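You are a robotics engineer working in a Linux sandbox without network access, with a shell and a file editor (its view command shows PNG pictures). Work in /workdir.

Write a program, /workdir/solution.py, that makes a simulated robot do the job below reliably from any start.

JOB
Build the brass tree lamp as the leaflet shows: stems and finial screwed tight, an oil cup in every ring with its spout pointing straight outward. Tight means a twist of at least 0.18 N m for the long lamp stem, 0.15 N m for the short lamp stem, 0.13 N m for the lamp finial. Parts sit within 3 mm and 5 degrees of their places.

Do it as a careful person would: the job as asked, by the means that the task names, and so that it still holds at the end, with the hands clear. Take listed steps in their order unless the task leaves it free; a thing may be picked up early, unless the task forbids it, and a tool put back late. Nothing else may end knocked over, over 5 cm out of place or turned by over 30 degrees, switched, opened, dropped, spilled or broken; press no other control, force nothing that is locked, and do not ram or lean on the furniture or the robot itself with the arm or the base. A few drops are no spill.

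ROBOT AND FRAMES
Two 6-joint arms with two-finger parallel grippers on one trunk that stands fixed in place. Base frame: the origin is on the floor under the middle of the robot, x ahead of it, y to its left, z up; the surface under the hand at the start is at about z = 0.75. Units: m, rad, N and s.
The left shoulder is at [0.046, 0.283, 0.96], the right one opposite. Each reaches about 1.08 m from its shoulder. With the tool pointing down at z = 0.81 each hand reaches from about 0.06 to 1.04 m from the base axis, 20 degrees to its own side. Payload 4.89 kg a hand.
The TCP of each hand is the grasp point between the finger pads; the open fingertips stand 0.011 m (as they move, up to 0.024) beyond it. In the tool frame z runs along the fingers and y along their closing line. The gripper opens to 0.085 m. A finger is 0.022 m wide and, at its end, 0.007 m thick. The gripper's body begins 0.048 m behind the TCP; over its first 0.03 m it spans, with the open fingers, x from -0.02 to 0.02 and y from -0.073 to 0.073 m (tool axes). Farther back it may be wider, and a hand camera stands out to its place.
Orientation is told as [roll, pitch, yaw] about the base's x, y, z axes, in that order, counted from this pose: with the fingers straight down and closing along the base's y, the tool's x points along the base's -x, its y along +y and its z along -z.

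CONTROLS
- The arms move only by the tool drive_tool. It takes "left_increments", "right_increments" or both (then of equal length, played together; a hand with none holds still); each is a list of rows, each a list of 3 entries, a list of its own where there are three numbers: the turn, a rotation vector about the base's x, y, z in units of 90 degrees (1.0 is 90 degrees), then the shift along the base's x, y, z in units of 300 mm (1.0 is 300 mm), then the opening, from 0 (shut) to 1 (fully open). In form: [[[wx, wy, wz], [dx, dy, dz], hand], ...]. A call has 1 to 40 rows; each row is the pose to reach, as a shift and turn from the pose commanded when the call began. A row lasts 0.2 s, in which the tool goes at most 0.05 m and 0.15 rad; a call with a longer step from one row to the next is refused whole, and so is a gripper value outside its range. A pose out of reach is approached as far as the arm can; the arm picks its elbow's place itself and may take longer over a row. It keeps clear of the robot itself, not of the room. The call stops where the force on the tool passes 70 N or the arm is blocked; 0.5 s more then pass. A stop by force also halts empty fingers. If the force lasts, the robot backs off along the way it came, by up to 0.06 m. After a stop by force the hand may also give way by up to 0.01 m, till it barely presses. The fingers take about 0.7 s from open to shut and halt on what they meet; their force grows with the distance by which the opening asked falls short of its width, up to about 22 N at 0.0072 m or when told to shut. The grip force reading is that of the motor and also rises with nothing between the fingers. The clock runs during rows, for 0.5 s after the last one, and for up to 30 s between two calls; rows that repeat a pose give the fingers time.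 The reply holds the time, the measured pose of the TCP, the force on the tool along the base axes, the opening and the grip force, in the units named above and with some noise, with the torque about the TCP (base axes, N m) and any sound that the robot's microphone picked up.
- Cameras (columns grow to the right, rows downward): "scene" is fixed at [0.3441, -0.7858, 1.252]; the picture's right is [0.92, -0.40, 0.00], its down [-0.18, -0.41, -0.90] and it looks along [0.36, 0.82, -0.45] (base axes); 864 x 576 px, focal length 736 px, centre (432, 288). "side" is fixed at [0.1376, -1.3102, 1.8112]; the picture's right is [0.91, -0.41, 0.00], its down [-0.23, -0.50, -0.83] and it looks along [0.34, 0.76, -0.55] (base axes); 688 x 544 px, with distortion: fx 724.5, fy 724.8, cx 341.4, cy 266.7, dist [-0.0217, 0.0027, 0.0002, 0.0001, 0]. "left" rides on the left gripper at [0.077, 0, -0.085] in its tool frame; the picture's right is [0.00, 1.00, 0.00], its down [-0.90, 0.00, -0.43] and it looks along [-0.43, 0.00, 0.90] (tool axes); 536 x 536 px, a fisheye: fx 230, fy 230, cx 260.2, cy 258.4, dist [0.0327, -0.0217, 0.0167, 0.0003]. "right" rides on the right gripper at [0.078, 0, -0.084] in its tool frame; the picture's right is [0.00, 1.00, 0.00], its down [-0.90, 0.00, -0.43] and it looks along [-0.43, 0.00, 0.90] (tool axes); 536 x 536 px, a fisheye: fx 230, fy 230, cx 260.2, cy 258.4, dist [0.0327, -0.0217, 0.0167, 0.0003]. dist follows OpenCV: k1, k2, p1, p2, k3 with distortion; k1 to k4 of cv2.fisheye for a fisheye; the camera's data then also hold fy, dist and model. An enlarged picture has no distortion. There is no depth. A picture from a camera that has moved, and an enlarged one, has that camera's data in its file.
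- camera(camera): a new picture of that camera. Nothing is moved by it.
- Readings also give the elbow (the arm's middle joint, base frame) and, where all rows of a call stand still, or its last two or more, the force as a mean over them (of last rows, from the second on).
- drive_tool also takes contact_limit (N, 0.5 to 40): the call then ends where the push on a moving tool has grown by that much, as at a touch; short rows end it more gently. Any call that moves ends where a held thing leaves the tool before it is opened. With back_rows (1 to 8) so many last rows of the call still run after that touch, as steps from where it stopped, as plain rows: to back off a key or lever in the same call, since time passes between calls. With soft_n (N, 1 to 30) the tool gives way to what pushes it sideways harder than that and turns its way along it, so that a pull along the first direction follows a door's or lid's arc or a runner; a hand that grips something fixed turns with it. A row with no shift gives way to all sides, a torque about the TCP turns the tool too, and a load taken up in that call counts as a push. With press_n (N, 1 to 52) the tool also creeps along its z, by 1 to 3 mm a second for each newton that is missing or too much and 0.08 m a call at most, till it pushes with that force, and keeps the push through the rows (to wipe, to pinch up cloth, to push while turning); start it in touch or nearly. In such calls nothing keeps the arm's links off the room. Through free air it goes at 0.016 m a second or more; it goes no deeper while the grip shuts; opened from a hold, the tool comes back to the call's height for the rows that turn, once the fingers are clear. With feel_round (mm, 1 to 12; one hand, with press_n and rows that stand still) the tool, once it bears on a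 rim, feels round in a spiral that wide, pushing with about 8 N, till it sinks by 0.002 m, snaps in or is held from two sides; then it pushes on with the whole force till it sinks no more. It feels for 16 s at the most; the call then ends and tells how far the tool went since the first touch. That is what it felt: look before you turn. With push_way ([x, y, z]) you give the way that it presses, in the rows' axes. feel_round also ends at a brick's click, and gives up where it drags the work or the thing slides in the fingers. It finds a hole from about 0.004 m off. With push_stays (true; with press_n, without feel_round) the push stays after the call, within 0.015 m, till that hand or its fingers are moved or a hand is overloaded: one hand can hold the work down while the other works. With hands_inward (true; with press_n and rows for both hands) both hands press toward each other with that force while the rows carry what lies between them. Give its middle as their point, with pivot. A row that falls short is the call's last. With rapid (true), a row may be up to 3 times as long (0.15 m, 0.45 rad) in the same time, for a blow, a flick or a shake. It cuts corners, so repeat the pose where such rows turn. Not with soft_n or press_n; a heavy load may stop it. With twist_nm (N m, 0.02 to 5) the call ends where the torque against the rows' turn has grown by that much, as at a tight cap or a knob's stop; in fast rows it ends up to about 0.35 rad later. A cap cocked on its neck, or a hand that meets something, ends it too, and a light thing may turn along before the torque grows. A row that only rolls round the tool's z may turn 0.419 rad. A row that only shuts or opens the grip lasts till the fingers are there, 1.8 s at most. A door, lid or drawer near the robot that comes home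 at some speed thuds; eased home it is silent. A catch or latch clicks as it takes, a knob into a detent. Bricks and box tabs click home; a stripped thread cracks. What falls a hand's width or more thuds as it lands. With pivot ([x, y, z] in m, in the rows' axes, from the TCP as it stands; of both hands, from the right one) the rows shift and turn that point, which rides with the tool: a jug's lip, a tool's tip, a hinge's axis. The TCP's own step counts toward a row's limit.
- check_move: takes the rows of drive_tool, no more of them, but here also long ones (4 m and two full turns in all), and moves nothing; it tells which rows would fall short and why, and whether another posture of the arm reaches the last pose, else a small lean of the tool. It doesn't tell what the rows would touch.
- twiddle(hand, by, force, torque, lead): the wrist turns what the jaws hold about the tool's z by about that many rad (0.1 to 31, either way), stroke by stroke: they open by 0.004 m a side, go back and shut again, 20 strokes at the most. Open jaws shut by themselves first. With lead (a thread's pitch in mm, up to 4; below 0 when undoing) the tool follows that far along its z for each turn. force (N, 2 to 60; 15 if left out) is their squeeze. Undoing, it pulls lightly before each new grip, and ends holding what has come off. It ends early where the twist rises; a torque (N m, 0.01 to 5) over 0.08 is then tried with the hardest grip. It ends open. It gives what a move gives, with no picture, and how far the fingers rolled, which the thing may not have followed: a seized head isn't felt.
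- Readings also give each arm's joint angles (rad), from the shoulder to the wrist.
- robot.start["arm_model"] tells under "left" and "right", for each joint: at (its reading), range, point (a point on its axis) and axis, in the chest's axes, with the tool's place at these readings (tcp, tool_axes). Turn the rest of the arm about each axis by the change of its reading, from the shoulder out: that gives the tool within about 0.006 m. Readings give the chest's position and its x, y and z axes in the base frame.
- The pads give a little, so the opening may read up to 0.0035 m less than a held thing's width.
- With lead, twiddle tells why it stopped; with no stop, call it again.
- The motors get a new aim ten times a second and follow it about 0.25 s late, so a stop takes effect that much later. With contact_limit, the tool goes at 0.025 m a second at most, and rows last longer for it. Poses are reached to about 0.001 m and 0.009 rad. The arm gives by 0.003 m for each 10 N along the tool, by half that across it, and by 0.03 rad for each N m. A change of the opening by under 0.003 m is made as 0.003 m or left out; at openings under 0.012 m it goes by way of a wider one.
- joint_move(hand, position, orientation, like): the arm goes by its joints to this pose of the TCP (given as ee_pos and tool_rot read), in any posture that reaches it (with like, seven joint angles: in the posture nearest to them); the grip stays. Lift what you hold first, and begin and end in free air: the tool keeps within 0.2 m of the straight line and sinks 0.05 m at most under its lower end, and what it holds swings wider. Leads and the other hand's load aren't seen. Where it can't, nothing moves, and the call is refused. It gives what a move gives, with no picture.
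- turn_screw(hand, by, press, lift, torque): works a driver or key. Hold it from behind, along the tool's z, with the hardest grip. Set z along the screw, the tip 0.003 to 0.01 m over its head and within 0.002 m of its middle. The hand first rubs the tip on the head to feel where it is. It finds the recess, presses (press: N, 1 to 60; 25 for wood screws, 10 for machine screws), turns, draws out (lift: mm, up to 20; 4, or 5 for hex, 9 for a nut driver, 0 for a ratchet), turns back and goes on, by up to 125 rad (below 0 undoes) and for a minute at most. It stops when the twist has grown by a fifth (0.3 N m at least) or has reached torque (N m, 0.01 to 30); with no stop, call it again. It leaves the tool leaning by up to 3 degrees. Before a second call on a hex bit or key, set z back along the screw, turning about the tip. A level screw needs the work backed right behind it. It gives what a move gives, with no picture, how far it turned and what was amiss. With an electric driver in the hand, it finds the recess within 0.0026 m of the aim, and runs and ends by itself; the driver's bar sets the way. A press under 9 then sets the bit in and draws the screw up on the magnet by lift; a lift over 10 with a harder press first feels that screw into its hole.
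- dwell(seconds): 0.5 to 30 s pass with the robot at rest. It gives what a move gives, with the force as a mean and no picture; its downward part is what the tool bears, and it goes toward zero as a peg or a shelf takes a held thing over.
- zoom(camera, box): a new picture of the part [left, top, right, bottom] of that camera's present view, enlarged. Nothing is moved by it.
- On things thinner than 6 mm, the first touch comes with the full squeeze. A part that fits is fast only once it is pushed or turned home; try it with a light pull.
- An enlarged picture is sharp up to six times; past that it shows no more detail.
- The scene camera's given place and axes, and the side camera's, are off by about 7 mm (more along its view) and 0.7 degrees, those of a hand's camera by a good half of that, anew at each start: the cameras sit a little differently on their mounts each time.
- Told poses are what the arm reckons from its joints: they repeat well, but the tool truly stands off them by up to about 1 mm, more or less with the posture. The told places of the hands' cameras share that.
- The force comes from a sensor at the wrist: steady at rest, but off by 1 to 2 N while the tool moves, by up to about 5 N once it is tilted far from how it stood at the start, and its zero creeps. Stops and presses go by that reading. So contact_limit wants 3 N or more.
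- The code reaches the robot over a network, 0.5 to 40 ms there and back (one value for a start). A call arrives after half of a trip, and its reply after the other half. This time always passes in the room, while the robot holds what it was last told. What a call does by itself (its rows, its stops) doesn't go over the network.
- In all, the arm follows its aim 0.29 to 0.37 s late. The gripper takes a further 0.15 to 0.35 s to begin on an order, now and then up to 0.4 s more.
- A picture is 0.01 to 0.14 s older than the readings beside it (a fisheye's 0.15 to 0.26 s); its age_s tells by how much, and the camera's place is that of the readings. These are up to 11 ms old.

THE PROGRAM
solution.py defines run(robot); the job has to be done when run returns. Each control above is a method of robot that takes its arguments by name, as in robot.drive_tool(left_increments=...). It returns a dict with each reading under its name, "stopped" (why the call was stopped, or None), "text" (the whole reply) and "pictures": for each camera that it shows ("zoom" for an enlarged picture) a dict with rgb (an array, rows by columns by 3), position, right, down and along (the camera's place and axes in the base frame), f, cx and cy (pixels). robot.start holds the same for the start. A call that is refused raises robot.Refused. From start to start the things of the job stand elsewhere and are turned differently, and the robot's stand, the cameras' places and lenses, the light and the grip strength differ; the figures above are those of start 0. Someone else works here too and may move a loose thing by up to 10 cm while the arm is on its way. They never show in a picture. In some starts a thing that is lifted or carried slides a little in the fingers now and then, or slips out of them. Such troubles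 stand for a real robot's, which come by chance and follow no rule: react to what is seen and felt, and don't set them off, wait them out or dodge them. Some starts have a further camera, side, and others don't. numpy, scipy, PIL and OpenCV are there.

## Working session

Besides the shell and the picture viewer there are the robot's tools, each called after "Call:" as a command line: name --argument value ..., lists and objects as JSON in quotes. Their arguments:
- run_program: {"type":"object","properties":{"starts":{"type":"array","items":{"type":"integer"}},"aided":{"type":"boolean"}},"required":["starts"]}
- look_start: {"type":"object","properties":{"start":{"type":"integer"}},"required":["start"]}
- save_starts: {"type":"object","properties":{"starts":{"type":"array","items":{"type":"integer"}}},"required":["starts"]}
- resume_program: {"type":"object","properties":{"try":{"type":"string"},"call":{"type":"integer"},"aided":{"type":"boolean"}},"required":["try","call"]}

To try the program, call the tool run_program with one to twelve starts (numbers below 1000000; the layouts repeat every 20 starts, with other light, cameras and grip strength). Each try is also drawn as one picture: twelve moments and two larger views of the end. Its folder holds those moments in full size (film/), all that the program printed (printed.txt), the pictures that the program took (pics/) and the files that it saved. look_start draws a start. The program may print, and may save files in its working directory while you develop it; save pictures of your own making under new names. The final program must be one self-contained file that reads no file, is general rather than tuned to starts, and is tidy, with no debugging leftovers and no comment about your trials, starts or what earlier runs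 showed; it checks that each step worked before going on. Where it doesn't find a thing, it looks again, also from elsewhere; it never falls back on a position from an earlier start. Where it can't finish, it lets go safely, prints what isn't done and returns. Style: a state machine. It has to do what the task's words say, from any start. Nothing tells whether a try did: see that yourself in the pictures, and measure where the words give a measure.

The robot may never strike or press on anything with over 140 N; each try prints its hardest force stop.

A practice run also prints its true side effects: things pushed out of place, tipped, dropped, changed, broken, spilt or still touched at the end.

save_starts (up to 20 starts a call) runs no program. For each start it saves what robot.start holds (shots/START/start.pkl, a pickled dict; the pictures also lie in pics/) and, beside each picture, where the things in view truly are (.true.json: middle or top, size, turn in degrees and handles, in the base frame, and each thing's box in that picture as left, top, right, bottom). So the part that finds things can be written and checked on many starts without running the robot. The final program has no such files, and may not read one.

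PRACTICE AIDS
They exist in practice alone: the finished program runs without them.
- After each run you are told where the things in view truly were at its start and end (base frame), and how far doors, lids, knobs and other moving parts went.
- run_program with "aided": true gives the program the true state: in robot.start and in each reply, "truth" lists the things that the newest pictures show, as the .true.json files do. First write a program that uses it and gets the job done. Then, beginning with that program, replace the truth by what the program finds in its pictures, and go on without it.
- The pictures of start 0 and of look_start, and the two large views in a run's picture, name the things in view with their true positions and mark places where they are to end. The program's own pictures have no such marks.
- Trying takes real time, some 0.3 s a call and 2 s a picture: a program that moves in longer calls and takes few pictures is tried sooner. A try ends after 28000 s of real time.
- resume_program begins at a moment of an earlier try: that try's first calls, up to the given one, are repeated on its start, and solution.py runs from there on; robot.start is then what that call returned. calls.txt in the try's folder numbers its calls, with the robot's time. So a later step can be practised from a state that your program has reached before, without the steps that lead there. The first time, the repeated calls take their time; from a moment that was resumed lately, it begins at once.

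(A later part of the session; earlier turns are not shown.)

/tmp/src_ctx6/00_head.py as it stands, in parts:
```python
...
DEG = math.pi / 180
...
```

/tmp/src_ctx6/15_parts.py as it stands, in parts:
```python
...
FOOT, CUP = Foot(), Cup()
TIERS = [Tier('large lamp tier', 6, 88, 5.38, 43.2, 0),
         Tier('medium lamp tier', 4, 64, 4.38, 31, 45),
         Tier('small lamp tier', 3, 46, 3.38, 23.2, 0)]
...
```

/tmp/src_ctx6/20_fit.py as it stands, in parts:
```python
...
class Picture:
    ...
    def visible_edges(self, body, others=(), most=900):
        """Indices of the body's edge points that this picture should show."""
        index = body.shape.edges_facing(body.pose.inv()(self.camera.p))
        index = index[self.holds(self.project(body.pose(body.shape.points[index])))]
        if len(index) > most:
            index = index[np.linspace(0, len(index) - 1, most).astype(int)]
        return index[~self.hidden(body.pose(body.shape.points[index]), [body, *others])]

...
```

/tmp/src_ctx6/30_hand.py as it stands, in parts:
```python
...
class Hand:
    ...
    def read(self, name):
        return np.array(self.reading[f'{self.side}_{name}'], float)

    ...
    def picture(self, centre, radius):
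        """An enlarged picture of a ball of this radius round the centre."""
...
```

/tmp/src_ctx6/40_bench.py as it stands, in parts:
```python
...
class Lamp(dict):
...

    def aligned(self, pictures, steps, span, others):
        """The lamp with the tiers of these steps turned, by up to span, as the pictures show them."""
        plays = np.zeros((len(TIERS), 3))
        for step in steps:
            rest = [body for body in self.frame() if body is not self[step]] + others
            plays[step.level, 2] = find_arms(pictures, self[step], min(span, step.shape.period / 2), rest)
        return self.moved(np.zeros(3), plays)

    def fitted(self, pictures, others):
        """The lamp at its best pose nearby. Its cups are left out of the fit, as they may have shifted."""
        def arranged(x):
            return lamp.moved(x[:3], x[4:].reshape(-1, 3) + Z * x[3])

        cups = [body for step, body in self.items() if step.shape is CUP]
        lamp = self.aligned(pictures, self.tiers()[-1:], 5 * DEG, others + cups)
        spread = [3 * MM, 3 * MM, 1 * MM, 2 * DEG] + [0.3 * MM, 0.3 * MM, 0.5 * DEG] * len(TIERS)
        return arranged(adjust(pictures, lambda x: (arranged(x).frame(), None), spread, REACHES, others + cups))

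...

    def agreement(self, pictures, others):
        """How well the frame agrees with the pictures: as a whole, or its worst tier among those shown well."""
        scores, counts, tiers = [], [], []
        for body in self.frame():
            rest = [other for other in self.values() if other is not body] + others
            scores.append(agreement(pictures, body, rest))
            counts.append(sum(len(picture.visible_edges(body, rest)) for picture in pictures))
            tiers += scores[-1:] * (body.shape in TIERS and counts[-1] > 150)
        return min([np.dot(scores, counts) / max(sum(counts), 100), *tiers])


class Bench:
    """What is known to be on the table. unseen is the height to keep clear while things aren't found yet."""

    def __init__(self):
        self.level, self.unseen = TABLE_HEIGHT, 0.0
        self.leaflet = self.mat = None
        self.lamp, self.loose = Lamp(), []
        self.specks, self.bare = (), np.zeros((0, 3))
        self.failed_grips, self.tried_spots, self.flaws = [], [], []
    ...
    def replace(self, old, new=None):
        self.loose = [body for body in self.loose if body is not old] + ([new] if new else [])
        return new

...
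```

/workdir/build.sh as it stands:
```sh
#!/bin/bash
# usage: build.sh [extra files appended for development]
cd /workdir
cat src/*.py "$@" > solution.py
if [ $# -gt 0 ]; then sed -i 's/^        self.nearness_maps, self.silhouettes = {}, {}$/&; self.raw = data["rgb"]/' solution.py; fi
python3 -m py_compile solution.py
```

```bash
cd /workdir && python3 - <<'E'
p='src/40_bench.py'
s=open(p).read()
s=s.replace('''    def aligned(self, pictures, steps, span, others):''','''    def laden(self, level):
        return any(step.shape is CUP and step.level == level for step in self)

    def aligned(self, pictures, steps, span, others):''')
s=s.replace('''        lamp = self.aligned(pictures, self.tiers()[-1:], 5 * DEG, others + cups)
''','''        lamp = self.aligned(pictures, [step for step in self.tiers()[-1:] if not self.laden(step.level)], 5 * DEG, others + cups)
''')
old=s[s.index('    def agreement(self, pictures, others):'):s.index('class Bench:')]
new='''    def agreement(self, pictures, others):
        """How well the frame agrees with the pictures: as a whole, or its worst tier among those shown well.

        Less is asked of a tier that carries cups, as they blur the edges of its rings.
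        """
        scores, counts, tiers = [], [], []
        for step, body in self.items():
            if step.shape is not CUP:
                rest = [other for other in self.values() if other is not body] + others
                scores.append(agreement(pictures, body, rest))
                counts.append(sum(len(picture.visible_edges(body, rest)) for picture in pictures))
                if step.shape in TIERS and counts[-1] > 150:
                    tiers.append(scores[-1] + 0.1 * self.laden(step.level))
        return min([np.dot(scores, counts) / max(sum(counts), 100), *tiers])


'''
s=s.replace(old,new)
open(p,'w').write(s)
E
cat src/27_find.py src/28_stray.py
```

```text
# ---------------------------------------------------------------- finding things on the table

CELL = 2 * MM
BELIEVABLE, CONVINCING = 0.58, 0.68


def disc(radius):
    return cv2.getStructuringElement(cv2.MORPH_ELLIPSE, (2 * round(radius / CELL) + 1,) * 2)


@functools.cache
def templates(shape, rest):
    """For each turn of a resting shape: its pose, and a filter that answers to its outline from above."""
    count = max(1, math.ceil(rest.period * shape.radius / (7 * MM)))
    half = math.ceil((np.linalg.norm(rest.pose(shape.vertices)[:, :2], axis=1).max() + 10 * MM) / CELL)
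    result = []
    for k in range(count):
        pose = upright(np.zeros(3), k * rest.period / count) @ rest.pose
        corners = (pose(shape.vertices)[:, :2] / CELL + half + 0.5) * 4 - 0.5
        fine = fill(np.zeros((8 * half + 4,) * 2, np.float32), corners[shape.triangles])
        inside = cv2.resize(fine, None, fx=0.25, fy=0.25, interpolation=cv2.INTER_AREA)
        around = cv2.dilate(inside, disc(8 * MM)) - inside
        result.append((pose, inside / inside.sum() - around / around.sum()))
    return result


class Plan:
    """Pictures laid over a level grid between two corners, leaving out what the screens hide."""

    def __init__(self, pictures, low, high, level, screens=()):
        self.pictures, self.screens, self.low, self.level = pictures, list(screens), np.array(low[:2]), level
        x, y = np.meshgrid(*[np.arange(a, b, CELL) for a, b in zip(low[:2], high[:2])])
        self.points = np.dstack([x, y, np.full(x.shape, level)])
        self.brass, self.taken, self.open = {}, np.zeros(x.shape, np.uint8), []
        for picture in pictures:
            covered = picture.silhouette(self.screens + picture.blockers)
            self.open.append(1 - cv2.dilate(covered, np.ones((5, 5))))

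    def layer(self, height, image_of):
        """The mean of the pictures' values in each cell at this height, and how many see the cell."""
        total, seen = np.zeros((2, *self.points.shape[:2]), np.float32)
        for picture, visible in zip(self.pictures, map(np.float32, self.open)):
            pixels = picture.project(self.points + height * Z).clip(-9, 9999).astype(np.float32)
            total += cv2.remap(image_of(picture) * visible, pixels, None, cv2.INTER_LINEAR)
            seen += cv2.remap(visible, pixels, None, cv2.INTER_LINEAR)
        return total / np.maximum(seen, 0.5), seen

    def cells(self, points):
        """Rows and columns of the cells under these points."""
        cell = np.round((points[..., :2] - self.low) / CELL).astype(int)
        return cell[..., 1].clip(0, self.points.shape[0] - 1), cell[..., 0].clip(0, self.points.shape[1] - 1)

    def candidates(self, shape, rest, most):
        """The likeliest places of a shape resting this way."""
        if rest.height not in self.brass:
            self.brass[rest.height] = self.layer(rest.height, lambda picture: picture.brass)[0]
        brass = self.brass[rest.height] * (1 - self.taken)
        turns = templates(shape, rest)
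        answers = np.array([cv2.filter2D(brass, -1, kernel, borderType=cv2.BORDER_CONSTANT) for _, kernel in turns])
        best = answers.max(0)
        rows, columns = np.nonzero((best > 0.33) & (best == cv2.dilate(best, disc(14 * MM))))
        for k in np.argsort(-best[rows, columns])[:most]:
            pose = turns[np.argmax(answers[:, rows[k], columns[k]])][0]
            yield Body(shape, pose.shifted(self.points[rows[k], columns[k]]))

    def views_of(self, body):
        """The pictures that show the body best."""
        def worth(k):
            picture = self.pictures[k]
            pixels = picture.project(body.skin[::20])[None].clip(-9, 9999).astype(np.float32)
            shown = cv2.remap(self.open[k], pixels, None, cv2.INTER_LINEAR).mean()
            return shown ** 3 * picture.pixels_per_metre(body.middle) * (shown > 0.4)
        return [self.pictures[k] for k in sorted(range(len(self.pictures)), key=worth)[::-1][:3] if worth(k)]

    def find(self, wanted, least):
        """Bodies for as many of the wanted shapes as the pictures bear out. Large ones are sought first."""
        found = []
        for group in (TIERS, [CUP], SPINDLES):
            trials = []
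            for shape in (s for s in group if wanted[s] > 0):
                for rest in shape.rests:
                    for body in self.candidates(shape, rest, wanted[shape] + len(group)):
                        views, others = self.views_of(body), self.screens + found
                        body = fit_resting(views, body, others)
                        trials.append((merit(views, body, others), body))
            for worth, body in sorted(trials, key=lambda trial: -trial[0]):
                if worth > least and sum(b.shape is body.shape for b in found) < wanted[body.shape]:
                    if self.taken[self.cells(body.skin)].mean() < 0.25:
                        self.taken[self.cells(body.skin)] = 1
                        self.taken = cv2.morphologyEx(self.taken, cv2.MORPH_CLOSE, disc(CELL))
                        found.append(body)
        return found


def fit_resting(pictures, body, others, reach=3 * MM):
    """The body at its best pose on its support, within about this reach of where it is."""
    turns = [0] if body.shape not in TIERS and body.pose.tilt < 20 * DEG else np.arange(-2, 3)
    poses = [body.pose.turned(Z * k * reach / 2 / body.shape.radius, body.pose.p) for k in turns]
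    body = search(pictures, body, poses, lattice([X, Y], reach, 1 * MM), 1 * MM, others)
    if body.shape is CUP:
        body = find_spout(pictures, refine(pictures, body, [3 * MM, 3 * MM, 0, 0, 0, 0], others, REACHES[1:4]), others)
    return refine(pictures, body, [3 * MM, 3 * MM, 0, 0, 0, 0.1], others, about=body.pose.p)


def find_spout(pictures, cup, others):
    poses = [cup.pose.turned(cup.pose.axis * turn) for turn in np.arange(0, 360, 6) * DEG]
    return search(pictures, cup, poses, np.zeros((1, 3)), 0.7 * MM, others)


def find_arms(pictures, tier, span, others):
    """The turn about its own axis, up to span either way, with which a tier matches the pictures best."""
    turns, shifts = lattice([1], span, 0.7 * MM / tier.shape.reach), lattice([X, Y], 1 * MM, 0.5 * MM)
    return max(turns, key=lambda turn: slide(pictures, tier.at(tier.pose.turned(tier.pose.axis * turn)), shifts, 0.7 * MM, others).max())


class Specks:
    def __init__(self, skin):
        self.skin = skin


def find_specks(plan, mat):
    """The pegs and whatever else is on the mat but isn't among the plan's screens."""
    busy, seen = plan.layer(4 * MM, lambda p: np.sqrt(((p.slopes * p.SLOPE_STEP) ** 2).sum((0, 3))))
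    inside = within(plan.points, mat).astype(np.uint8)
    for body in plan.screens:
        inside[plan.cells(body.skin)] = 0
    return Specks(plan.points[(busy > 7) & (seen > 0.9) & (cv2.erode(inside, disc(10 * MM)) > 0)] + 6 * MM * Z)


def within(points, box, margin=0.0):
    return ((points[..., :2] > box[0] + margin) & (points[..., :2] < box[1] - margin)).all(-1)


def find_mat(plan):
    """The near right and far left corners of the mat: the box in which most of what is seen has its colour."""
    def best_run(votes):
        total = np.cumsum(np.r_[0, votes])
        end = np.argmax(total - np.minimum.accumulate(total))
        return slice(np.argmin(total[:end + 1]), end)

    mat, seen = plan.layer(0, lambda picture: picture.mat)
    votes, rows = np.where(seen > 0.5, mat - 0.5, -0.01), slice(None)
    for _ in range(3):
        columns = best_run(votes[rows].sum(0))
        rows = best_run(votes[:, columns].sum(1))
    if min(rows.stop - rows.start, columns.stop - columns.start) * CELL < 0.2:
        raise Trouble('the mat was not seen')
    return plan.points[[rows.start, rows.stop - 1], [columns.start, columns.stop - 1], :2]


def find_leaflet(plan):
    """The leaflet: where its lower part is paper and the strip around that isn't."""
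    width, up = LEAFLET_SIZE[0] * MM / 2, unit(np.insert(LEAFLET_TOP, 1, 0))
    rim = [(side, height) for side in (-1, 1) for height in (0.01, 0.03, 0.06, 0.09)]
    inside, outside = (np.array([Y * y + up * gap for y in np.linspace(-0.9, 0.9, 9) * width] +
                                [Y * side * (width - gap) + up * height for side, height in rim])
                       for gap in (0.014, -0.014))
    places, best = plan.points[::4, ::4].reshape(-1, 3), (0.3, None)
    papers = [cv2.blur(picture.paper.astype(np.float32), (9, 9)) for picture in plan.pictures]
    for yaw in np.arange(-45, 46, 3) * DEG:
        points = places[:, None] + np.concatenate([inside, outside]) @ rot(Z * yaw).T
        total, seen = 0, 0
        for picture, paper in zip(plan.pictures, papers):
            pixels = picture.project(points).clip(-9, 9999).astype(np.float32)
            total, seen = total + cv2.remap(paper, pixels, None, cv2.INTER_LINEAR), seen + picture.holds(pixels, 0)
        paper_in, paper_out = np.split(total / np.maximum(seen, 1), 2, axis=1)
        scores = (paper_in * (1 - paper_out)).mean(1)
        if scores.max() > best[0]:
            best = scores.max(), upright(places[np.argmax(scores)], yaw)
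    if best[1] is None:
        raise Trouble('the leaflet was not seen')
    return fit_leaflet(plan.pictures, best[1])


def fit_leaflet(pictures, pose):
    reaches = np.array([10, 8, 6, 4, 3, 2]) * MM
    board = refine(pictures, Body(LEAFLET, pose), [0.01, 0.01, 0, 0, 0, 0.05], reaches=reaches, about=pose.p)
    return Body(LEAFLET_WITH_STAND, board.pose)


def fit_held(picture, held, others):
    """A part in the fingers at its best pose. It may have turned, slid along the pads or swung between them."""
    if held.shape in TIERS:
        held = held.at(held.pose.turned(held.pose.axis * find_arms([picture], held, 20 * DEG, others)))
    tool, pinch = picture.tool, held.pose(Z * held.shape.hold.height)
    spread = [3 * MM, 0.3 * MM, 3 * MM, 1.5 * DEG, 6 * DEG, 3 * DEG]
    poses = [held.pose.turned(tool.R[:, 1] * turn, pinch) for turn in np.arange(-24, 25, 4) * DEG]
    slid = search([picture], held, poses, lattice([tool.R[:, 0], tool.axis], 9 * MM, 1 * MM), 0.8 * MM, others)
    held, slid = (refine([picture], body, spread, others, REACHES[1:], pinch, tool.R) for body in (held, slid))
    return slid if agreement([picture], slid, others) > agreement([picture], held, others) + 0.02 else held


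def fit_seated(pictures, body, others):
    """A cup or spindle on the lamp at its best pose. A cup may point any way, a spindle may stand high."""
    if body.shape is CUP:
        body = find_spout(pictures, body, others)
    body = search(pictures, body, [body.pose], lattice([Z], 7 * MM, 0.5 * MM), 0.7 * MM, others)
    spread = [1 * MM, 1 * MM, 1 * MM, 1 * DEG, 1 * DEG, 5 * DEG * (body.shape is CUP)]
    return refine(pictures, body, spread, others, REACHES[1:], body.pose.p)


# ---------------------------------------------------------------- finding a part that has fallen

class Stray:
    """The largest lump of brass that the known bodies don't account for, in pictures of a point from several sides."""
    WAYS = np.array([heading(k * math.pi / 8)[:2] for k in range(16)]).T

    def __init__(self, pictures, point, known, floor):
        self.pictures, self.known, self.floor, self.random = pictures, known, floor, np.random.default_rng(0)
        self.views, patches = [], []
        points = self.random.uniform((*(point[:2] - 0.16), floor(point) - 0.01), (*(point[:2] + 0.16), point[2] + 0.2), (600000, 3))
        votes = np.zeros(len(points))
        for picture in pictures:
            scale, brass, fingers = picture.pixels_per_metre(point), picture.brass > 0.55, picture.silhouette(picture.blockers)
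            new = brass & (distance_to(picture.silhouette(known) | fingers) > 1.5 * MM * scale)
            patches.append(cv2.connectedComponents(cv2.erode(new.astype(np.uint8), np.ones((3, 3))))[1])
            self.views.append([picture, scale, np.pad(distance_to(brass | fingers)[1:-1, 1:-1], 1)])
            pixels = picture.project(points)
            votes += (look_up(patches[-1], pixels) > 0) * picture.holds(pixels) - look_up(self.views[-1][2], pixels)
        points = points[votes > 1.5]
        self.seeds = points[max(cKDTree(points).query_ball_point(points, 15 * MM), key=len, default=[])]
        for view, picture, labels in zip(self.views, pictures, patches):
            hit = look_up(labels, picture.project(self.seeds))
            view.append((np.argwhere(np.isin(labels, hit[hit > 0]))[:, ::-1] @ self.WAYS).max(0, initial=-1e4))

    def misfit(self, clouds):
        """For each cloud of points: how far it lies off the brass or under the floor, and the lump outside of it."""
        squares = np.maximum(self.floor(clouds) - clouds[..., 2], 0).max(1) ** 2
        for picture, scale, off_brass, extent in self.views:
            pixels = picture.project(clouds).astype(np.float32)
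            for misses in (look_up(off_brass, pixels), extent - (self.WAYS.T @ pixels.transpose(0, 2, 1)).max(2)):
                squares += ((misses / scale).clip(0, 12 * MM) ** 2).mean(1)
        return squares

    def guesses(self, shape):
        """Distinct poses that match the shape to the lump, the best first; random ones are improved and thinned."""
        random, skin = self.random, shape.skin - shape.middle
        skin = np.concatenate([skin[np.unique(np.argmax(skin @ random.normal(size=(3, 200)), 0))][::2], random.choice(skin, 40)])

        def rated(turns, middles):
            return turns, middles, self.misfit(skin @ turns.transpose(0, 2, 1) + middles[:, None])

        turns = Rotation.from_quat(random.normal(size=(3000, 4))).as_matrix()
        offsets = np.einsum('nij,nj->ni', turns, random.choice(skin, len(turns)))
        turns, middles, misfits = rated(turns, random.choice(self.seeds, len(turns)) - offsets)
        for count, rounds, step in ((1500, 20, 8 * MM), (600, 40, 4 * MM), (250, 60, 2 * MM), (100, 60, 1 * MM)):
            turns, middles, misfits = (values[np.argsort(misfits)[:count]] for values in (turns, middles, misfits))
            for _ in range(rounds):
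                shift, turn = random.normal(0, step, (2, count, 3)) * random.random((2, count, 1))
                trial = rated(rot(2 * turn / shape.radius) @ turns, middles + shift)
                better = trial[2] < misfits
                turns[better], middles[better], misfits[better] = (values[better] for values in trial)
        poses = []
        for k in np.argsort(misfits):
            pose = Pose(turns[k], middles[k] - turns[k] @ shape.middle)
            if all(np.linalg.norm(pose.p - other.p) + angle_between(pose.axis, other.axis) * shape.radius > 8 * MM
                   for other in poses):
                poses.append(pose)
        return poses

    def fitted(self, body):
        spread = [3 * MM] * 3 + [0.15] * 3
        body = search(self.pictures, body, [body.pose], lattice([X, Y, Z], 3 * MM, 1 * MM), 1 * MM, self.known)
        body = refine(self.pictures, body, spread, self.known, np.array([3, 3, 2, 2, 1.5, 1]) * MM)
        if body.shape is CUP:
            body = find_spout(self.pictures, body, self.known)
        return refine(self.pictures, body, spread, self.known)

    def find(self, shapes):
        """The lump as a body of one of these shapes, or None."""
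        if len(self.seeds) < 8:
            return None
        bodies = [self.fitted(Body(shape, pose)) for shape in shapes for pose in self.guesses(shape)[:6]]
        worths = [merit(self.pictures, body, self.known) for body in bodies]
        return bodies[np.argmax(worths)] if max(worths, default=0) > CONVINCING else None


def look_up(image, pixels):
    """The image's values at these pixels, or at the nearest ones on its border."""
    u, v = (np.clip(pixels[..., k] + 0.5, 0, image.shape[1 - k] - 1).astype(np.int32) for k in (0, 1))
    return image.ravel().take(v * image.shape[1] + u)
```

```bash
cd /workdir && cat src/10_shape.py src/15_parts.py src/25_calibrate.py
```

```text
# ---------------------------------------------------------------- shapes

def lathe(profile, sides=36, at=(0, 0)):
    """Rings of points of a turned body; the profile is (radius, height) in mm, bottom first."""
    r, z = np.array(profile, float).T
    a = np.arange(sides) * 2 * math.pi / sides
    return np.stack([at[0] + np.outer(r, np.cos(a)), at[1] + np.outer(r, np.sin(a)),
                     np.outer(z, np.ones(sides))], -1) * MM


def prism(outline, bottom, top):
    """Rings of points of a flat piece with this anticlockwise outline, in mm.

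    The outline runs out along one side and back along the other, with as many points on each.
    """
    outline = np.array(outline, float)
    spine = 0.49 * (outline + outline[::-1]) + 0.02 * outline.mean(0)
    layers = ((spine, bottom), (outline, bottom), (outline, top), (spine, top))
    return np.array([np.column_stack([xy, np.full(len(xy), z)]) for xy, z in layers]) * MM


class Shape:
    """A mesh made of lofts, with points along its edges to be matched against pictures."""
    end_holds = ()

    def __init__(self, lofts, crease=42 * DEG, spacing=1.2 * MM):
        self.spacing = spacing
        ends, normals, triangles, first = [], [], [], 0
        for loft in lofts:
            index = first + np.arange(loft.shape[0] * loft.shape[1]).reshape(loft.shape[:2])
            first += index.size
            beside, after = np.roll(index, -1, 1), np.roll(loft, -1, 1)
            normal = unit(np.cross(after[1:] - loft[:-1], loft[1:] - after[:-1]) / MM ** 2)
            ends += [np.stack([index[1:-1], beside[1:-1]], -1), np.stack([index[:-1], index[1:]], -1)]
            normals += [np.stack([normal[:-1], normal[1:]], 2), np.stack([np.roll(normal, 1, 1), normal], 2)]
            triangles += [np.stack([index[:-1], beside[:-1], beside[1:]], -1),
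                          np.stack([index[:-1], beside[1:], index[1:]], -1)]
        self.vertices = np.concatenate([loft.reshape(-1, 3) for loft in lofts])
        self.triangles = np.concatenate([t.reshape(-1, 3) for t in triangles])
        ends = np.concatenate([e.reshape(-1, 2) for e in ends])
        normals = np.concatenate([n.reshape(-1, 2, 3) for n in normals])
        run = self.vertices[ends[:, 1]] - self.vertices[ends[:, 0]]
        length = np.linalg.norm(run, axis=1)
        real = (length > 0.05 * MM) & (np.linalg.norm(normals, axis=2).min(1) > 0.5)
        count = np.where(real, np.maximum(1, np.round(length / spacing)), 0).astype(int)
        edge = np.repeat(np.arange(len(ends)), count)
        self.ends = ends[edge]
        self.along = (np.arange(len(edge)) - (np.cumsum(count) - count)[edge] + 0.5) / count[edge]
        self.points = self.vertices[self.ends[:, 0]] + run[edge] * self.along[:, None]
        self.tangents, self.normals = unit(run[edge]), normals[edge]
        self.sharp = (self.normals[:, 0] * self.normals[:, 1]).sum(1) < math.cos(crease)
        self.middle = (self.vertices.min(0) + self.vertices.max(0)) / 2
        self.radius = np.linalg.norm(self.vertices - self.middle, axis=1).max()

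    def skin(self):
        """Points spread evenly over the surface."""
        corners, cell = self.vertices[self.triangles], 2 * self.spacing
        area = np.linalg.norm(np.cross(corners[:, 1] - corners[:, 0], corners[:, 2] - corners[:, 0]), axis=1) / 2
        random = np.random.default_rng(0)
        chosen = random.choice(len(area), int(6 * area.sum() / cell ** 2), p=area / area.sum())
        inner = np.einsum('nk,nkj->nj', random.dirichlet([1, 1, 1], len(chosen)), corners[chosen])
        points = np.concatenate([self.points[self.sharp], inner])
        return points[np.unique(np.floor(points / cell), axis=0, return_index=True)[1]]

    def edges_facing(self, eye):
        """Indices of the creases and outline points that face an eye at this place."""
        front = np.einsum('nkj,nj->nk', self.normals, eye - self.points) > 0
        return np.flatnonzero((front[:, 0] != front[:, 1]) | (self.sharp & front[:, 0]))


class Body:
    """A shape at a pose."""

    def __init__(self, shape, pose):
        self.shape, self.pose = shape, pose

    @property
    def middle(self):
        return self.pose(self.shape.middle)

    def skin(self):
        return self.pose(self.shape.skin)

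    def at(self, pose):
        return Body(self.shape, pose)


# ---------------------------------------------------------------- the lamp's parts (profiles in mm)

HUB_HEIGHT, HUB_RADIUS, ARM_THICKNESS = 16 * MM, 15 * MM, 4.3 * MM
RING_FLOOR, RING_HEIGHT = 3 * MM, 9.6 * MM
CUP_HEIGHT, CUP_RADIUS = 25.5 * MM, 20.5 * MM
STEM_RADIUS = 14 * MM


Rest = collections.namedtuple('Rest', 'pose height period')
Rest.__doc__ = 'A way to lie on the table: the pose, the height of the widest section, the turn that repeats it.'
Hold = collections.namedtuple('Hold', 'height width depth spare', defaults=[14 * MM])
Hold.__doc__ = """Where the fingers close: the height on the axis, the width there, how far the pads reach past it,
and how much wider they may open."""


def resting(shape, R):
    """The pose with these axes in which the shape touches the table, its middle over the origin."""
    return Pose(R, (*-(R @ shape.middle)[:2], -(shape.vertices @ R[2]).min()))


class Foot(Shape):
    name = 'lamp foot'
    shoulder, height = 75 * MM, 102 * MM
    hold = Hold(54 * MM, 38 * MM, 6 * MM)

    def __init__(self):
        super().__init__([lathe([
            (0, 0), (72, 0), (72, 5), (70.5, 6.7), (66, 7.8), (62.5, 14), (45, 24.3), (27.6, 32), (16.3, 37.5),
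            (12, 46), (19, 53.9), (12, 62.3), (12, 69.9), (18, 69.9), (18, 75), (4.8, 75), (4.8, 100.5),
            (4, 102), (0, 102)], 72)])
        self.rests = [Rest(Pose(), 8 * MM, 0)]


class Tier(Shape):
    """A hub with arms that end in rings; the first arm lies along x. turn is its angle in the leaflet."""
    height = HUB_HEIGHT

    def __init__(self, name, arms, reach, bore, waist, turn):
        self.name, self.arms, self.reach, self.turn = name, arms, reach * MM, turn * DEG
        self.period = 2 * math.pi / arms
        self.hold = Hold(11 * MM, 2 * HUB_RADIUS, 4 * MM, min(14, reach - 39) * MM)
        ring = lathe([(0, 0), (15.1, 0), (15.1, 9.6), (13.1, 9.6), (11.5, 8.1), (11.5, 3), (0, 3)], 24, (reach, 0))
        side = [(14, 5.5), (waist, 3.2), (waist + 3.9, 7.3), (reach - 14.4, 4)]
        arm = prism([(x, -y) for x, y in side] + side[::-1], 0, ARM_THICKNESS / MM)
        hub = lathe([(bore, 8), (bore, 0), (15, 0), (15, 16), (bore, 16), (bore, 8)], 48)
        super().__init__([hub] + [piece @ rot(Z * k * self.period).T for k in range(arms) for piece in (ring, arm)])
        self.rests = [Rest(Pose(), 5 * MM, self.period), Rest(Pose(rot(X * math.pi), Z * HUB_HEIGHT), 12 * MM, self.period)]

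    def seat(self, ring):
        """Where a cup sits in this ring, its spout (x) pointing outward."""
        return upright(self.reach * heading(ring * self.period) + RING_FLOOR * Z, ring * self.period)


class Spindle(Shape):
    """A stem or the finial: bored and tapped below, with a plain band for the fingers.

    Its collar and its stud are good enough to drag it by.
    """

    def __init__(self, name, bore, stud, pitch, turns, twist, band, profile):
        self.name, self.pitch, self.turns, self.twist = name, pitch, turns, twist
        self.band_radius, self.band_bottom, self.shoulder = np.array(band) * MM
        self.height = profile[-1][1] * MM
        self.hold = Hold((self.band_bottom + self.shoulder) / 2, 2 * self.band_radius, 9 * MM)
        self.end_holds = [Hold(3 * MM, 2 * STEM_RADIUS, 4 * MM)]
        if stud:
            self.end_holds.append(Hold(self.height - 9 * MM, 2 * stud * MM, 4 * MM))
        collar = [(0, 13), (bore, 13), (bore, 0), (14, 0), (14, 5.4), (10.9, 9.4), (10, 13.3)]
        super().__init__([lathe(collar + profile)], crease=62 * DEG)
        sag = (STEM_RADIUS - self.band_radius) / self.band_bottom
        lying = resting(self, rot(Y * (math.pi / 2 + sag)))
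        self.rests = [Rest(Pose(), self.shoulder - 5 * MM, 0), Rest(lying, STEM_RADIUS, 2 * math.pi)]


class Cup(Shape):
    name, height, hold = 'oil cup', CUP_HEIGHT, Hold(21 * MM, 2 * CUP_RADIUS, 7 * MM)

    def __init__(self):
        loft = lathe([(0, 0), (10.4, 0), (10.4, 7.2), (13.5, 8.8), (20.25, 17.1), (20.5, 25.5), (18.9, 25.5),
                      (17, 17.7), (9, 11), (0, 10)], 48)
        spout = np.exp(-(wrap(np.arange(48) * math.pi / 24) / 0.302) ** 2)
        loft[..., :2] *= (1 + 0.422 * np.outer([0, 0, 0, 0, 0.38, 1, 1, 0.38, 0, 0], spout))[..., None]
        super().__init__([loft], crease=60 * DEG)
        self.rests = [Rest(Pose(), 22 * MM, 2 * math.pi), Rest(Pose(rot(X * math.pi), Z * CUP_HEIGHT), 6 * MM, 2 * math.pi)]


FOOT, CUP = Foot(), Cup()
TIERS = [Tier('large lamp tier', 6, 88, 5.38, 43.2, 0),
         Tier('medium lamp tier', 4, 64, 4.38, 31, 45),
         Tier('small lamp tier', 3, 46, 3.38, 23.2, 0)]
SPINDLES = [
    Spindle('long lamp stem', 5.2, 3.8, 1.5, 4, 0.18, (14, 55.3, 70.7), [
        (8, 13.3), (8, 17.3), (12.5, 22.2), (8, 27.1), (8, 39.3), (12.5, 44.3), (8, 49.3), (8, 51.3), (14, 55.3),
        (14, 70.7), (3.8, 70.7), (3.8, 96.2), (2.9, 97.2), (0, 97.2)]),
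    Spindle('short lamp stem', 4.1, 2.8, 1.25, 4, 0.15, (14, 37.6, 52.8), [
        (8, 13.3), (8, 17.6), (12.5, 22.6), (8, 27.6), (8, 33.3), (14, 37.6), (14, 52.8), (2.8, 52.8), (2.8, 78.5),
        (2, 79.4), (0, 79.4)]),
    Spindle('lamp finial', 3.1, None, 1.0, 6, 0.13, (13, 32.1, 46.1), [
        (7, 13.3), (7, 20.3), (11, 23.2), (7, 26.4), (13, 32.1), (13, 46.1), (8.2, 54.8), (3.1, 62.1), (0.8, 72),
        (0, 72)])]

PARTS = collections.Counter({FOOT: 1, CUP: sum(tier.arms for tier in TIERS), **dict.fromkeys(TIERS + SPINDLES, 1)})

LEAFLET_SIZE, LEAFLET_LEAN = np.array([420, 297]), 30 * DEG
LEAFLET_TOP = LEAFLET_SIZE[1] * np.array([math.sin(LEAFLET_LEAN), math.cos(LEAFLET_LEAN)])


def across_leaflet(outline, margin=0):
    """A body as wide as the leaflet with this side view (x, z); the origin is the middle of its lower edge."""
    out, back = (np.linspace(a, b, 9) for a, b in (outline[:2], outline[2:]))
    rings = prism(np.concatenate([out, back]), -LEAFLET_SIZE[0] / 2 - margin, LEAFLET_SIZE[0] / 2 + margin)
    loft = np.concatenate([rings[:1], np.linspace(rings[1], rings[2], 11), rings[3:]])
    return Shape([loft @ rot(X * math.pi / 2).T], spacing=3 * MM)


LEAFLET = across_leaflet([(2, 0), LEAFLET_TOP + (2, 0), LEAFLET_TOP, (0, 0)])
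LEAFLET_WITH_STAND = across_leaflet([(LEAFLET_TOP[0] + 10, 0), LEAFLET_TOP + (10, 0), LEAFLET_TOP, (0, 0)], 4)


def calibrate(pictures, foot):
    """Finds the camera's true mount, and the foot, from pictures of the foot taken from all round."""
    marks = np.array([(0, 0, 5 * MM), (0, 0, FOOT.shoulder)])
    seen = []
    for picture in pictures:
        sight = unit(foot.middle - picture.camera.p)
        depths = [foot.pose.shifted(step) for step in lattice([sight], 30 * MM, 5 * MM)]
        body = search([picture], foot, depths, lattice(picture.camera.R.T[:2], 27 * MM, 1.5 * MM), 1.2 * MM)
        body = refine([picture], body, [0.01, 0.01, 0.01, 0, 0, 0])
        if agreement([picture], body) > 0.5:
            seen.append((picture, picture.project(body.pose(marks))))
    if len(seen) < 4:
        raise Trouble('the foot was not seen well enough to calibrate the camera')
    spread = np.array([6 * MM] * 3 + [0.01] * 3 + [0.02] * 3)

    def arrange(x):
        return [foot.at(foot.pose.shifted(x[6:]))], TOLD_MOUNT @ Pose(rot(x[3:6]), x[:3])

    def misses(x):
        (body,), mount = arrange(x)
        return np.concatenate([x / spread] + [(p.project(body.pose(marks), p.tool @ mount) - pixels).ravel()
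                                              for p, pixels in seen])

    rough = least_squares(misses, np.zeros(9), x_scale=spread, loss='soft_l1').x
    pictures = [picture for picture, _ in seen]
    (foot,), mount = arrange(rough + adjust(pictures, lambda x: arrange(rough + x), spread, REACHES))
    for picture in pictures:
        picture.camera = picture.tool @ mount
    if agreement(pictures, foot) < 0.4:
        raise Trouble('the pictures of the foot do not agree')
    return mount, foot
```

```bash
cd /workdir && ./build.sh exp/devrun.py && df -h /workdir | tail -1 && du -sh runs
```

```text
/dev/vda        252G  7.9G   74G  10% /
6.2G	runs
```

Call:
run_program --starts '[3010,3031,3052,3073,3095,3118,3139,3141]' --aided true

```text
start 3010: the program ran to its end; ended at 2480 s after 707 calls; force stops 0; side effects: none; picture: runs/030_start3010/film.png
truly, at the start (base frame, m): lamp foot middle [0.77, 0.05, 0.81], turned -90.0 degrees; oil cup middle [0.675, -0.109, 0.772], turned -90.0 degrees; oil cup middle [0.675, -0.184, 0.772], turned -90.0 degrees; oil cup middle [0.675, -0.259, 0.772], turned -90.0 degrees; large lamp tier middle [0.75, 0.355, 0.767], turned 0.0 degrees; oil cup middle [0.749, -0.109, 0.772], turned -90.0 degrees; oil cup middle [0.749, -0.184, 0.772], turned -90.0 degrees; medium lamp tier middle [0.91, 0.215, 0.767], turned -70.0 degrees; oil cup middle [0.675, -0.334, 0.772], turned -90.0 degrees; oil cup middle [0.749, -0.259, 0.772], turned -90.0 degrees; oil cup middle [0.749, -0.334, 0.772], turned -90.0 degrees; oil cup middle [0.823, -0.109, 0.772], turned -90.0 degrees; small lamp tier middle [0.941, 0.398, 0.767], turned -75.0 degrees; oil cup middle [0.823, -0.184, 0.772], turned -90.0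 degrees; oil cup middle [0.823, -0.259, 0.772], turned -90.0 degrees; oil cup middle [0.823, -0.334, 0.772], turned -90.0 degrees
truly, at the end (base frame, m): lamp foot middle [0.769, 0.051, 0.81], turned -90.0 degrees; oil cup middle [0.724, 0.131, 0.85], turned 120.0 degrees; oil cup middle [0.816, -0.03, 0.85], turned -60.0 degrees; oil cup middle [0.722, 0.002, 0.936], turned -135.0 degrees; large lamp tier middle [0.769, 0.05, 0.842], turned -30.0 degrees; oil cup middle [0.714, 0.238, 0.772], turned -4.0 degrees; oil cup middle [0.677, 0.051, 0.85], turned 180.0 degrees; medium lamp tier middle [0.77, 0.051, 0.928], turned -90.0 degrees; oil cup middle [0.742, 0.094, 1.004], turned 122.0 degrees; oil cup middle [0.818, 0.099, 0.936], turned 45.0 degrees; oil cup middle [0.819, 0.003, 0.936], turned -44.0 degrees; oil cup middle [0.816, 0.13, 0.85], turned 60.0 degrees; small lamp tier middle [0.781, 0.051, 0.996], turned -89.0 degrees; oil cup middle [0.724, -0.029, 0.85], turned -121.0 degrees; oil cup middle [0.722, 0.099, 0.936], turned 135.0 degrees; oil cup middle [0.819, 0.053, 1.004], turned 1.0 degrees

start 3031: the program ran to its end; ended at 1617 s after 462 calls; force stops 0; side effects: none; picture: runs/030_start3031/film.png
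truly, at the start (base frame, m): lamp foot middle [0.67, 0.05, 0.81], turned -90.0 degrees; oil cup middle [0.575, -0.109, 0.772], turned -90.0 degrees; oil cup middle [0.575, -0.184, 0.772], turned -90.0 degrees; oil cup middle [0.575, -0.259, 0.772], turned -90.0 degrees; large lamp tier middle [0.65, 0.355, 0.767], turned 0.0 degrees; oil cup middle [0.649, -0.109, 0.772], turned -90.0 degrees; oil cup middle [0.649, -0.184, 0.772], turned -90.0 degrees; medium lamp tier middle [0.81, 0.215, 0.767], turned -70.0 degrees; oil cup middle [0.575, -0.334, 0.772], turned -90.0 degrees; oil cup middle [0.649, -0.259, 0.772], turned -90.0 degrees; oil cup middle [0.649, -0.334, 0.772], turned -90.0 degrees; oil cup middle [0.723, -0.109, 0.772], turned -90.0 degrees; small lamp tier middle [0.841, 0.398, 0.767], turned -75.0 degrees; oil cup middle [0.723, -0.184, 0.772], turned -90.0 degrees; oil cup middle [0.723, -0.259, 0.772], turned -90.0 degrees; oil cup middle [0.723, -0.334, 0.772], turned -90.0 degrees
truly, at the end (base frame, m): lamp foot middle [0.67, 0.05, 0.81], turned -90.0 degrees; oil cup middle [0.625, 0.129, 0.85], turned 120.0 degrees; oil cup middle [0.717, -0.03, 0.85], turned -60.0 degrees; oil cup middle [0.623, 0.002, 0.936], turned -135.0 degrees; large lamp tier middle [0.671, 0.05, 0.842], turned -30.0 degrees; oil cup middle [0.763, 0.05, 0.85], turned 0.0 degrees; oil cup middle [0.578, 0.05, 0.85], turned 180.0 degrees; medium lamp tier middle [0.671, 0.05, 0.928], turned -90.0 degrees; oil cup middle [0.644, 0.007, 1.004], turned -121.0 degrees; oil cup middle [0.719, 0.098, 0.936], turned 45.0 degrees; oil cup middle [0.72, 0.002, 0.936], turned -45.0 degrees; oil cup middle [0.717, 0.13, 0.85], turned 60.0 degrees; small lamp tier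 middle [0.682, 0.05, 0.996], turned -91.0 degrees; oil cup middle [0.625, -0.03, 0.85], turned -120.0 degrees; oil cup middle [0.622, 0.099, 0.936], turned 135.0 degrees; oil cup middle [0.721, 0.049, 1.004], turned -1.0 degrees

start 3052: the program ran to its end; ended at 1817 s after 563 calls; force stops 0; side effects: none; picture: runs/030_start3052/film.png
truly, at the start (base frame, m): lamp foot middle [0.67, 0.05, 0.81], turned -90.0 degrees; oil cup middle [0.575, -0.109, 0.772], turned -90.0 degrees; oil cup middle [0.575, -0.184, 0.772], turned -90.0 degrees; oil cup middle [0.575, -0.259, 0.772], turned -90.0 degrees; large lamp tier middle [0.65, 0.355, 0.767], turned 0.0 degrees; oil cup middle [0.649, -0.109, 0.772], turned -90.0 degrees; oil cup middle [0.649, -0.184, 0.772], turned -90.0 degrees; medium lamp tier middle [0.81, 0.215, 0.767], turned -70.0 degrees; oil cup middle [0.575, -0.334, 0.772], turned -90.0 degrees; oil cup middle [0.649, -0.259, 0.772], turned -90.0 degrees; oil cup middle [0.649, -0.334, 0.772], turned -90.0 degrees; oil cup middle [0.723, -0.109, 0.772], turned -90.0 degrees; small lamp tier middle [0.841, 0.398, 0.767], turned -75.0 degrees; oil cup middle [0.723, -0.184, 0.772], turned -90.0 degrees; oil cup middle [0.723, -0.259, 0.772], turned -90.0 degrees; oil cup middle [0.723, -0.334, 0.772], turned -90.0 degrees
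truly, at the end (base frame, m): lamp foot middle [0.67, 0.05, 0.81], turned -90.0 degrees; oil cup middle [0.624, 0.131, 0.85], turned 120.0 degrees; oil cup middle [0.716, -0.029, 0.85], turned -60.0 degrees; oil cup middle [0.622, 0.002, 0.936], turned -135.0 degrees; large lamp tier middle [0.67, 0.051, 0.842], turned -30.0 degrees; oil cup middle [0.762, 0.05, 0.85], turned 0.0 degrees; oil cup middle [0.579, 0.051, 0.85], turned 179.0 degrees; medium lamp tier middle [0.671, 0.05, 0.928], turned -91.0 degrees; oil cup middle [0.648, 0.095, 1.004], turned 117.0 degrees; oil cup middle [0.719, 0.098, 0.936], turned 44.0 degrees; oil cup middle [0.719, 0.003, 0.936], turned -46.0 degrees; oil cup middle [0.717, 0.13, 0.85], turned 60.0 degrees; small lamp tier middle [0.682, 0.049, 0.996], turned -94.0 degrees; oil cup middle [0.624, -0.029, 0.85], turned -121.0 degrees; oil cup middle [0.623, 0.099, 0.936], turned 134.0 degrees; oil cup middle [0.72, 0.047, 1.004], turned -4.0 degrees

start 3073: the program ran to its end; ended at 1836 s after 539 calls; force stops 0; side effects: none; picture: runs/030_start3073/film.png
truly, at the start (base frame, m): lamp foot middle [0.72, 0.035, 0.81], turned -165.0 degrees; oil cup middle [0.575, -0.109, 0.772], turned -90.0 degrees; oil cup middle [0.575, -0.184, 0.772], turned -90.0 degrees; oil cup middle [0.575, -0.259, 0.772], turned -90.0 degrees; large lamp tier middle [0.65, 0.355, 0.767], turned 0.0 degrees; oil cup middle [0.649, -0.109, 0.772], turned -90.0 degrees; oil cup middle [0.649, -0.184, 0.772], turned -90.0 degrees; medium lamp tier middle [0.81, 0.215, 0.767], turned -70.0 degrees; oil cup middle [0.575, -0.334, 0.772], turned -90.0 degrees; oil cup middle [0.649, -0.259, 0.772], turned -90.0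 degrees; oil cup middle [0.649, -0.334, 0.772], turned -90.0 degrees; oil cup middle [0.723, -0.109, 0.772], turned -90.0 degrees; small lamp tier middle [0.841, 0.398, 0.767], turned -75.0 degrees; oil cup middle [0.723, -0.184, 0.772], turned -90.0 degrees; oil cup middle [0.723, -0.259, 0.772], turned -90.0 degrees; oil cup middle [0.723, -0.334, 0.772], turned -90.0 degrees
truly, at the end (base frame, m): lamp foot middle [0.72, 0.035, 0.81], turned -165.0 degrees; oil cup middle [0.675, 0.116, 0.85], turned 119.0 degrees; oil cup middle [0.765, -0.045, 0.85], turned -61.0 degrees; oil cup middle [0.671, -0.012, 0.936], turned -136.0 degrees; large lamp tier middle [0.72, 0.036, 0.842], turned -31.0 degrees; oil cup middle [0.812, 0.035, 0.85], turned -1.0 degrees; oil cup middle [0.674, -0.044, 0.85], turned -121.0 degrees; medium lamp tier middle [0.721, 0.035, 0.928], turned -91.0 degrees; oil cup middle [0.694, -0.009, 1.004], turned -121.0 degrees; oil cup middle [0.673, 0.085, 0.936], turned 134.0 degrees; oil cup middle [0.771, 0.035, 1.004], turned -1.0 degrees; oil cup middle [0.767, 0.115, 0.85], turned 60.0 degrees; small lamp tier middle [0.732, 0.035, 0.996], turned -91.0 degrees; oil cup middle [0.629, 0.037, 0.85], turned 179.0 degrees; oil cup middle [0.77, 0.083, 0.936], turned 44.0 degrees; oil cup middle [0.767, -0.014, 0.936], turned -46.0 degrees

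start 3095: the program ran to its end; ended at 1654 s after 508 calls; force stops 0; side effects: none; picture: runs/030_start3095/film.png
truly, at the start (base frame, m): lamp foot middle [0.67, 0.05, 0.81], turned -90.0 degrees; oil cup middle [0.575, -0.109, 0.772], turned -90.0 degrees; oil cup middle [0.575, -0.184, 0.772], turned -90.0 degrees; oil cup middle [0.575, -0.259, 0.772], turned -90.0 degrees; large lamp tier middle [0.65, 0.355, 0.767], turned 0.0 degrees; oil cup middle [0.649, -0.109, 0.772], turned -90.0 degrees; oil cup middle [0.649, -0.184, 0.772], turned -90.0 degrees; medium lamp tier middle [0.81, 0.215, 0.767], turned -70.0 degrees; oil cup middle [0.575, -0.334, 0.772], turned -90.0 degrees; oil cup middle [0.649, -0.259, 0.772], turned -90.0 degrees; oil cup middle [0.649, -0.334, 0.772], turned -90.0 degrees; oil cup middle [0.723, -0.109, 0.772], turned -90.0 degrees; small lamp tier middle [0.841, 0.398, 0.767], turned -75.0 degrees; oil cup middle [0.723, -0.184, 0.772], turned -90.0 degrees; oil cup middle [0.723, -0.259, 0.772], turned -90.0 degrees; oil cup middle [0.723, -0.334, 0.772], turned -90.0 degrees
truly, at the end (base frame, m): lamp foot middle [0.671, 0.049, 0.81], turned -90.0 degrees; oil cup middle [0.625, 0.129, 0.85], turned 120.0 degrees; oil cup middle [0.716, -0.031, 0.85], turned -60.0 degrees; oil cup middle [0.622, 0.003, 0.936], turned -136.0 degrees; large lamp tier middle [0.671, 0.049, 0.842], turned -30.0 degrees; oil cup middle [0.763, 0.049, 0.85], turned -1.0 degrees; oil cup middle [0.579, 0.05, 0.85], turned 180.0 degrees; medium lamp tier middle [0.671, 0.05, 0.928], turned -91.0 degrees; oil cup middle [0.646, 0.093, 1.004], turned 120.0 degrees; oil cup middle [0.721, 0.097, 0.936], turned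 44.0 degrees; oil cup middle [0.719, 0.001, 0.936], turned -46.0 degrees; oil cup middle [0.718, 0.128, 0.85], turned 59.0 degrees; small lamp tier middle [0.682, 0.049, 0.996], turned -91.0 degrees; oil cup middle [0.624, -0.031, 0.85], turned -121.0 degrees; oil cup middle [0.624, 0.099, 0.936], turned 134.0 degrees; oil cup middle [0.721, 0.048, 1.004], turned 0.0 degrees

start 3118: the program ran to its end; ended at 1754 s after 525 calls; force stops 0; side effects: none; picture: runs/030_start3118/film.png
truly, at the start (base frame, m): lamp foot middle [0.71, -0.019, 0.81], turned -80.0 degrees; oil cup middle [0.625, -0.159, 0.772], turned -90.0 degrees; oil cup middle [0.625, -0.234, 0.772], turned -90.0 degrees; oil cup middle [0.625, -0.309, 0.772], turned -90.0 degrees; large lamp tier middle [0.699, 0.306, 0.767], turned 0.0 degrees; oil cup middle [0.699, -0.159, 0.772], turned -90.0 degrees; oil cup middle [0.699, -0.234, 0.772], turned -90.0 degrees; medium lamp tier middle [0.86, 0.165, 0.767], turned -70.0 degrees; oil cup middle [0.625, -0.384, 0.772], turned -90.0 degrees; oil cup middle [0.699, -0.309, 0.772], turned -90.0 degrees; oil cup middle [0.699, -0.384, 0.772], turned -90.0 degrees; oil cup middle [0.773, -0.159, 0.772], turned -90.0 degrees; small lamp tier middle [0.891, 0.348, 0.767], turned -75.0 degrees; oil cup middle [0.773, -0.234, 0.772], turned -90.0 degrees; oil cup middle [0.773, -0.309, 0.772], turned -90.0 degrees; oil cup middle [0.773, -0.384, 0.772], turned -90.0 degrees
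truly, at the end (base frame, m): lamp foot middle [0.709, -0.019, 0.81], turned -80.0 degrees; oil cup middle [0.664, 0.062, 0.85], turned 120.0 degrees; oil cup middle [0.754, -0.098, 0.85], turned -60.0 degrees; oil cup middle [0.66, -0.066, 0.936], turned -137.0 degrees; large lamp tier middle [0.709, -0.018, 0.842], turned -30.0 degrees; oil cup middle [0.801, -0.019, 0.85], turned 0.0 degrees; oil cup middle [0.617, -0.018, 0.85], turned 179.0 degrees; medium lamp tier middle [0.71, -0.019, 0.928], turned -92.0 degrees; oil cup middle [0.689, 0.028, 1.004], turned 112.0 degrees; oil cup middle [0.76, 0.028, 0.936], turned 43.0 degrees; oil cup middle [0.757, -0.069, 0.936], turned -47.0 degrees; oil cup middle [0.755, 0.061, 0.85], turned 60.0 degrees; small lamp tier middle [0.721, -0.02, 0.996], turned -97.0 degrees; oil cup middle [0.662, -0.097, 0.85], turned -120.0 degrees; oil cup middle [0.664, 0.031, 0.936], turned 133.0 degrees; oil cup middle [0.76, -0.024, 1.004], turned -8.0 degrees

start 3139: the program ran to its end; ended at 1721 s after 508 calls; force stops 0; side effects: none; picture: runs/030_start3139/film.png
truly, at the start (base frame, m): lamp foot middle [0.62, 0.1, 0.81], turned -90.0 degrees; oil cup middle [0.525, -0.059, 0.772], turned -90.0 degrees; oil cup middle [0.525, -0.134, 0.772], turned -90.0 degrees; oil cup middle [0.525, -0.209, 0.772], turned -90.0 degrees; large lamp tier middle [0.6, 0.405, 0.767], turned 0.0 degrees; oil cup middle [0.599, -0.059, 0.772], turned -90.0 degrees; oil cup middle [0.599, -0.134, 0.772], turned -90.0 degrees; medium lamp tier middle [0.76, 0.265, 0.767], turned -70.0 degrees; oil cup middle [0.525, -0.284, 0.772], turned -90.0 degrees; oil cup middle [0.599, -0.209, 0.772], turned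 -90.0 degrees; oil cup middle [0.599, -0.284, 0.772], turned -90.0 degrees; oil cup middle [0.673, -0.059, 0.772], turned -90.0 degrees; small lamp tier middle [0.791, 0.448, 0.767], turned -75.0 degrees; oil cup middle [0.673, -0.134, 0.772], turned -90.0 degrees; oil cup middle [0.673, -0.209, 0.772], turned -90.0 degrees; oil cup middle [0.673, -0.284, 0.772], turned -90.0 degrees
truly, at the end (base frame, m): lamp foot middle [0.62, 0.1, 0.81], turned -90.0 degrees; oil cup middle [0.575, 0.181, 0.85], turned 120.0 degrees; oil cup middle [0.666, 0.02, 0.85], turned -60.0 degrees; oil cup middle [0.572, 0.053, 0.936], turned -135.0 degrees; large lamp tier middle [0.62, 0.101, 0.842], turned -30.0 degrees; oil cup middle [0.713, 0.1, 0.85], turned -1.0 degrees; oil cup middle [0.528, 0.102, 0.85], turned 180.0 degrees; medium lamp tier middle [0.62, 0.101, 0.928], turned -90.0 degrees; oil cup middle [0.595, 0.145, 1.004], turned 119.0 degrees; oil cup middle [0.669, 0.149, 0.936], turned 45.0 degrees; oil cup middle [0.668, 0.052, 0.936], turned -46.0 degrees; oil cup middle [0.667, 0.18, 0.85], turned 60.0 degrees; small lamp tier middle [0.632, 0.101, 0.996], turned -91.0 degrees; oil cup middle [0.573, 0.021, 0.85], turned -120.0 degrees; oil cup middle [0.572, 0.149, 0.936], turned 135.0 degrees; oil cup middle [0.67, 0.1, 1.004], turned -1.0 degrees

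start 3141: the program ran to its end; ended at 1761 s after 498 calls; force stops 0; side effects: none; picture: runs/030_start3141/film.png
truly, at the start (base frame, m): lamp foot middle [0.67, 0.05, 0.81], turned -90.0 degrees; oil cup middle [0.575, -0.109, 0.772], turned -90.0 degrees; oil cup middle [0.575, -0.184, 0.772], turned -90.0 degrees; oil cup middle [0.575, -0.259, 0.772], turned -90.0 degrees; large lamp tier middle [0.65, 0.355, 0.767], turned 0.0 degrees; oil cup middle [0.649, -0.109, 0.772], turned -90.0 degrees; oil cup middle [0.649, -0.184, 0.772], turned -90.0 degrees; medium lamp tier middle [0.81, 0.215, 0.767], turned -70.0 degrees; oil cup middle [0.575, -0.334, 0.772], turned -90.0 degrees; oil cup middle [0.649, -0.259, 0.772], turned -90.0 degrees; oil cup middle [0.649, -0.334, 0.772], turned -90.0 degrees; oil cup middle [0.723, -0.109, 0.772], turned -90.0 degrees; small lamp tier middle [0.841, 0.398, 0.767], turned -75.0 degrees; oil cup middle [0.723, -0.184, 0.772], turned -90.0 degrees; oil cup middle [0.723, -0.259, 0.772], turned -90.0 degrees; oil cup middle [0.723, -0.334, 0.772], turned -90.0 degrees
truly, at the end (base frame, m): lamp foot middle [0.67, 0.05, 0.81], turned -90.0 degrees; oil cup middle [0.626, 0.13, 0.85], turned 119.0 degrees; oil cup middle [0.716, -0.029, 0.85], turned -60.0 degrees; oil cup middle [0.622, 0.003, 0.936], turned -135.0 degrees; large lamp tier middle [0.671, 0.05, 0.842], turned -30.0 degrees; oil cup middle [0.764, 0.049, 0.85], turned -1.0 degrees; oil cup middle [0.579, 0.051, 0.85], turned 180.0 degrees; medium lamp tier middle [0.671, 0.051, 0.928], turned -90.0 degrees; oil cup middle [0.645, 0.008, 1.004], turned -120.0 degrees; oil cup middle [0.72, 0.099, 0.936], turned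 45.0 degrees; oil cup middle [0.722, 0.051, 1.004], turned 0.0 degrees; oil cup middle [0.718, 0.13, 0.85], turned 60.0 degrees; small lamp tier middle [0.683, 0.051, 0.996], turned -90.0 degrees; oil cup middle [0.624, -0.028, 0.85], turned -121.0 degrees; oil cup middle [0.623, 0.099, 0.936], turned 135.0 degrees; oil cup middle [0.646, 0.095, 1.004], turned 119.0 degrees
```

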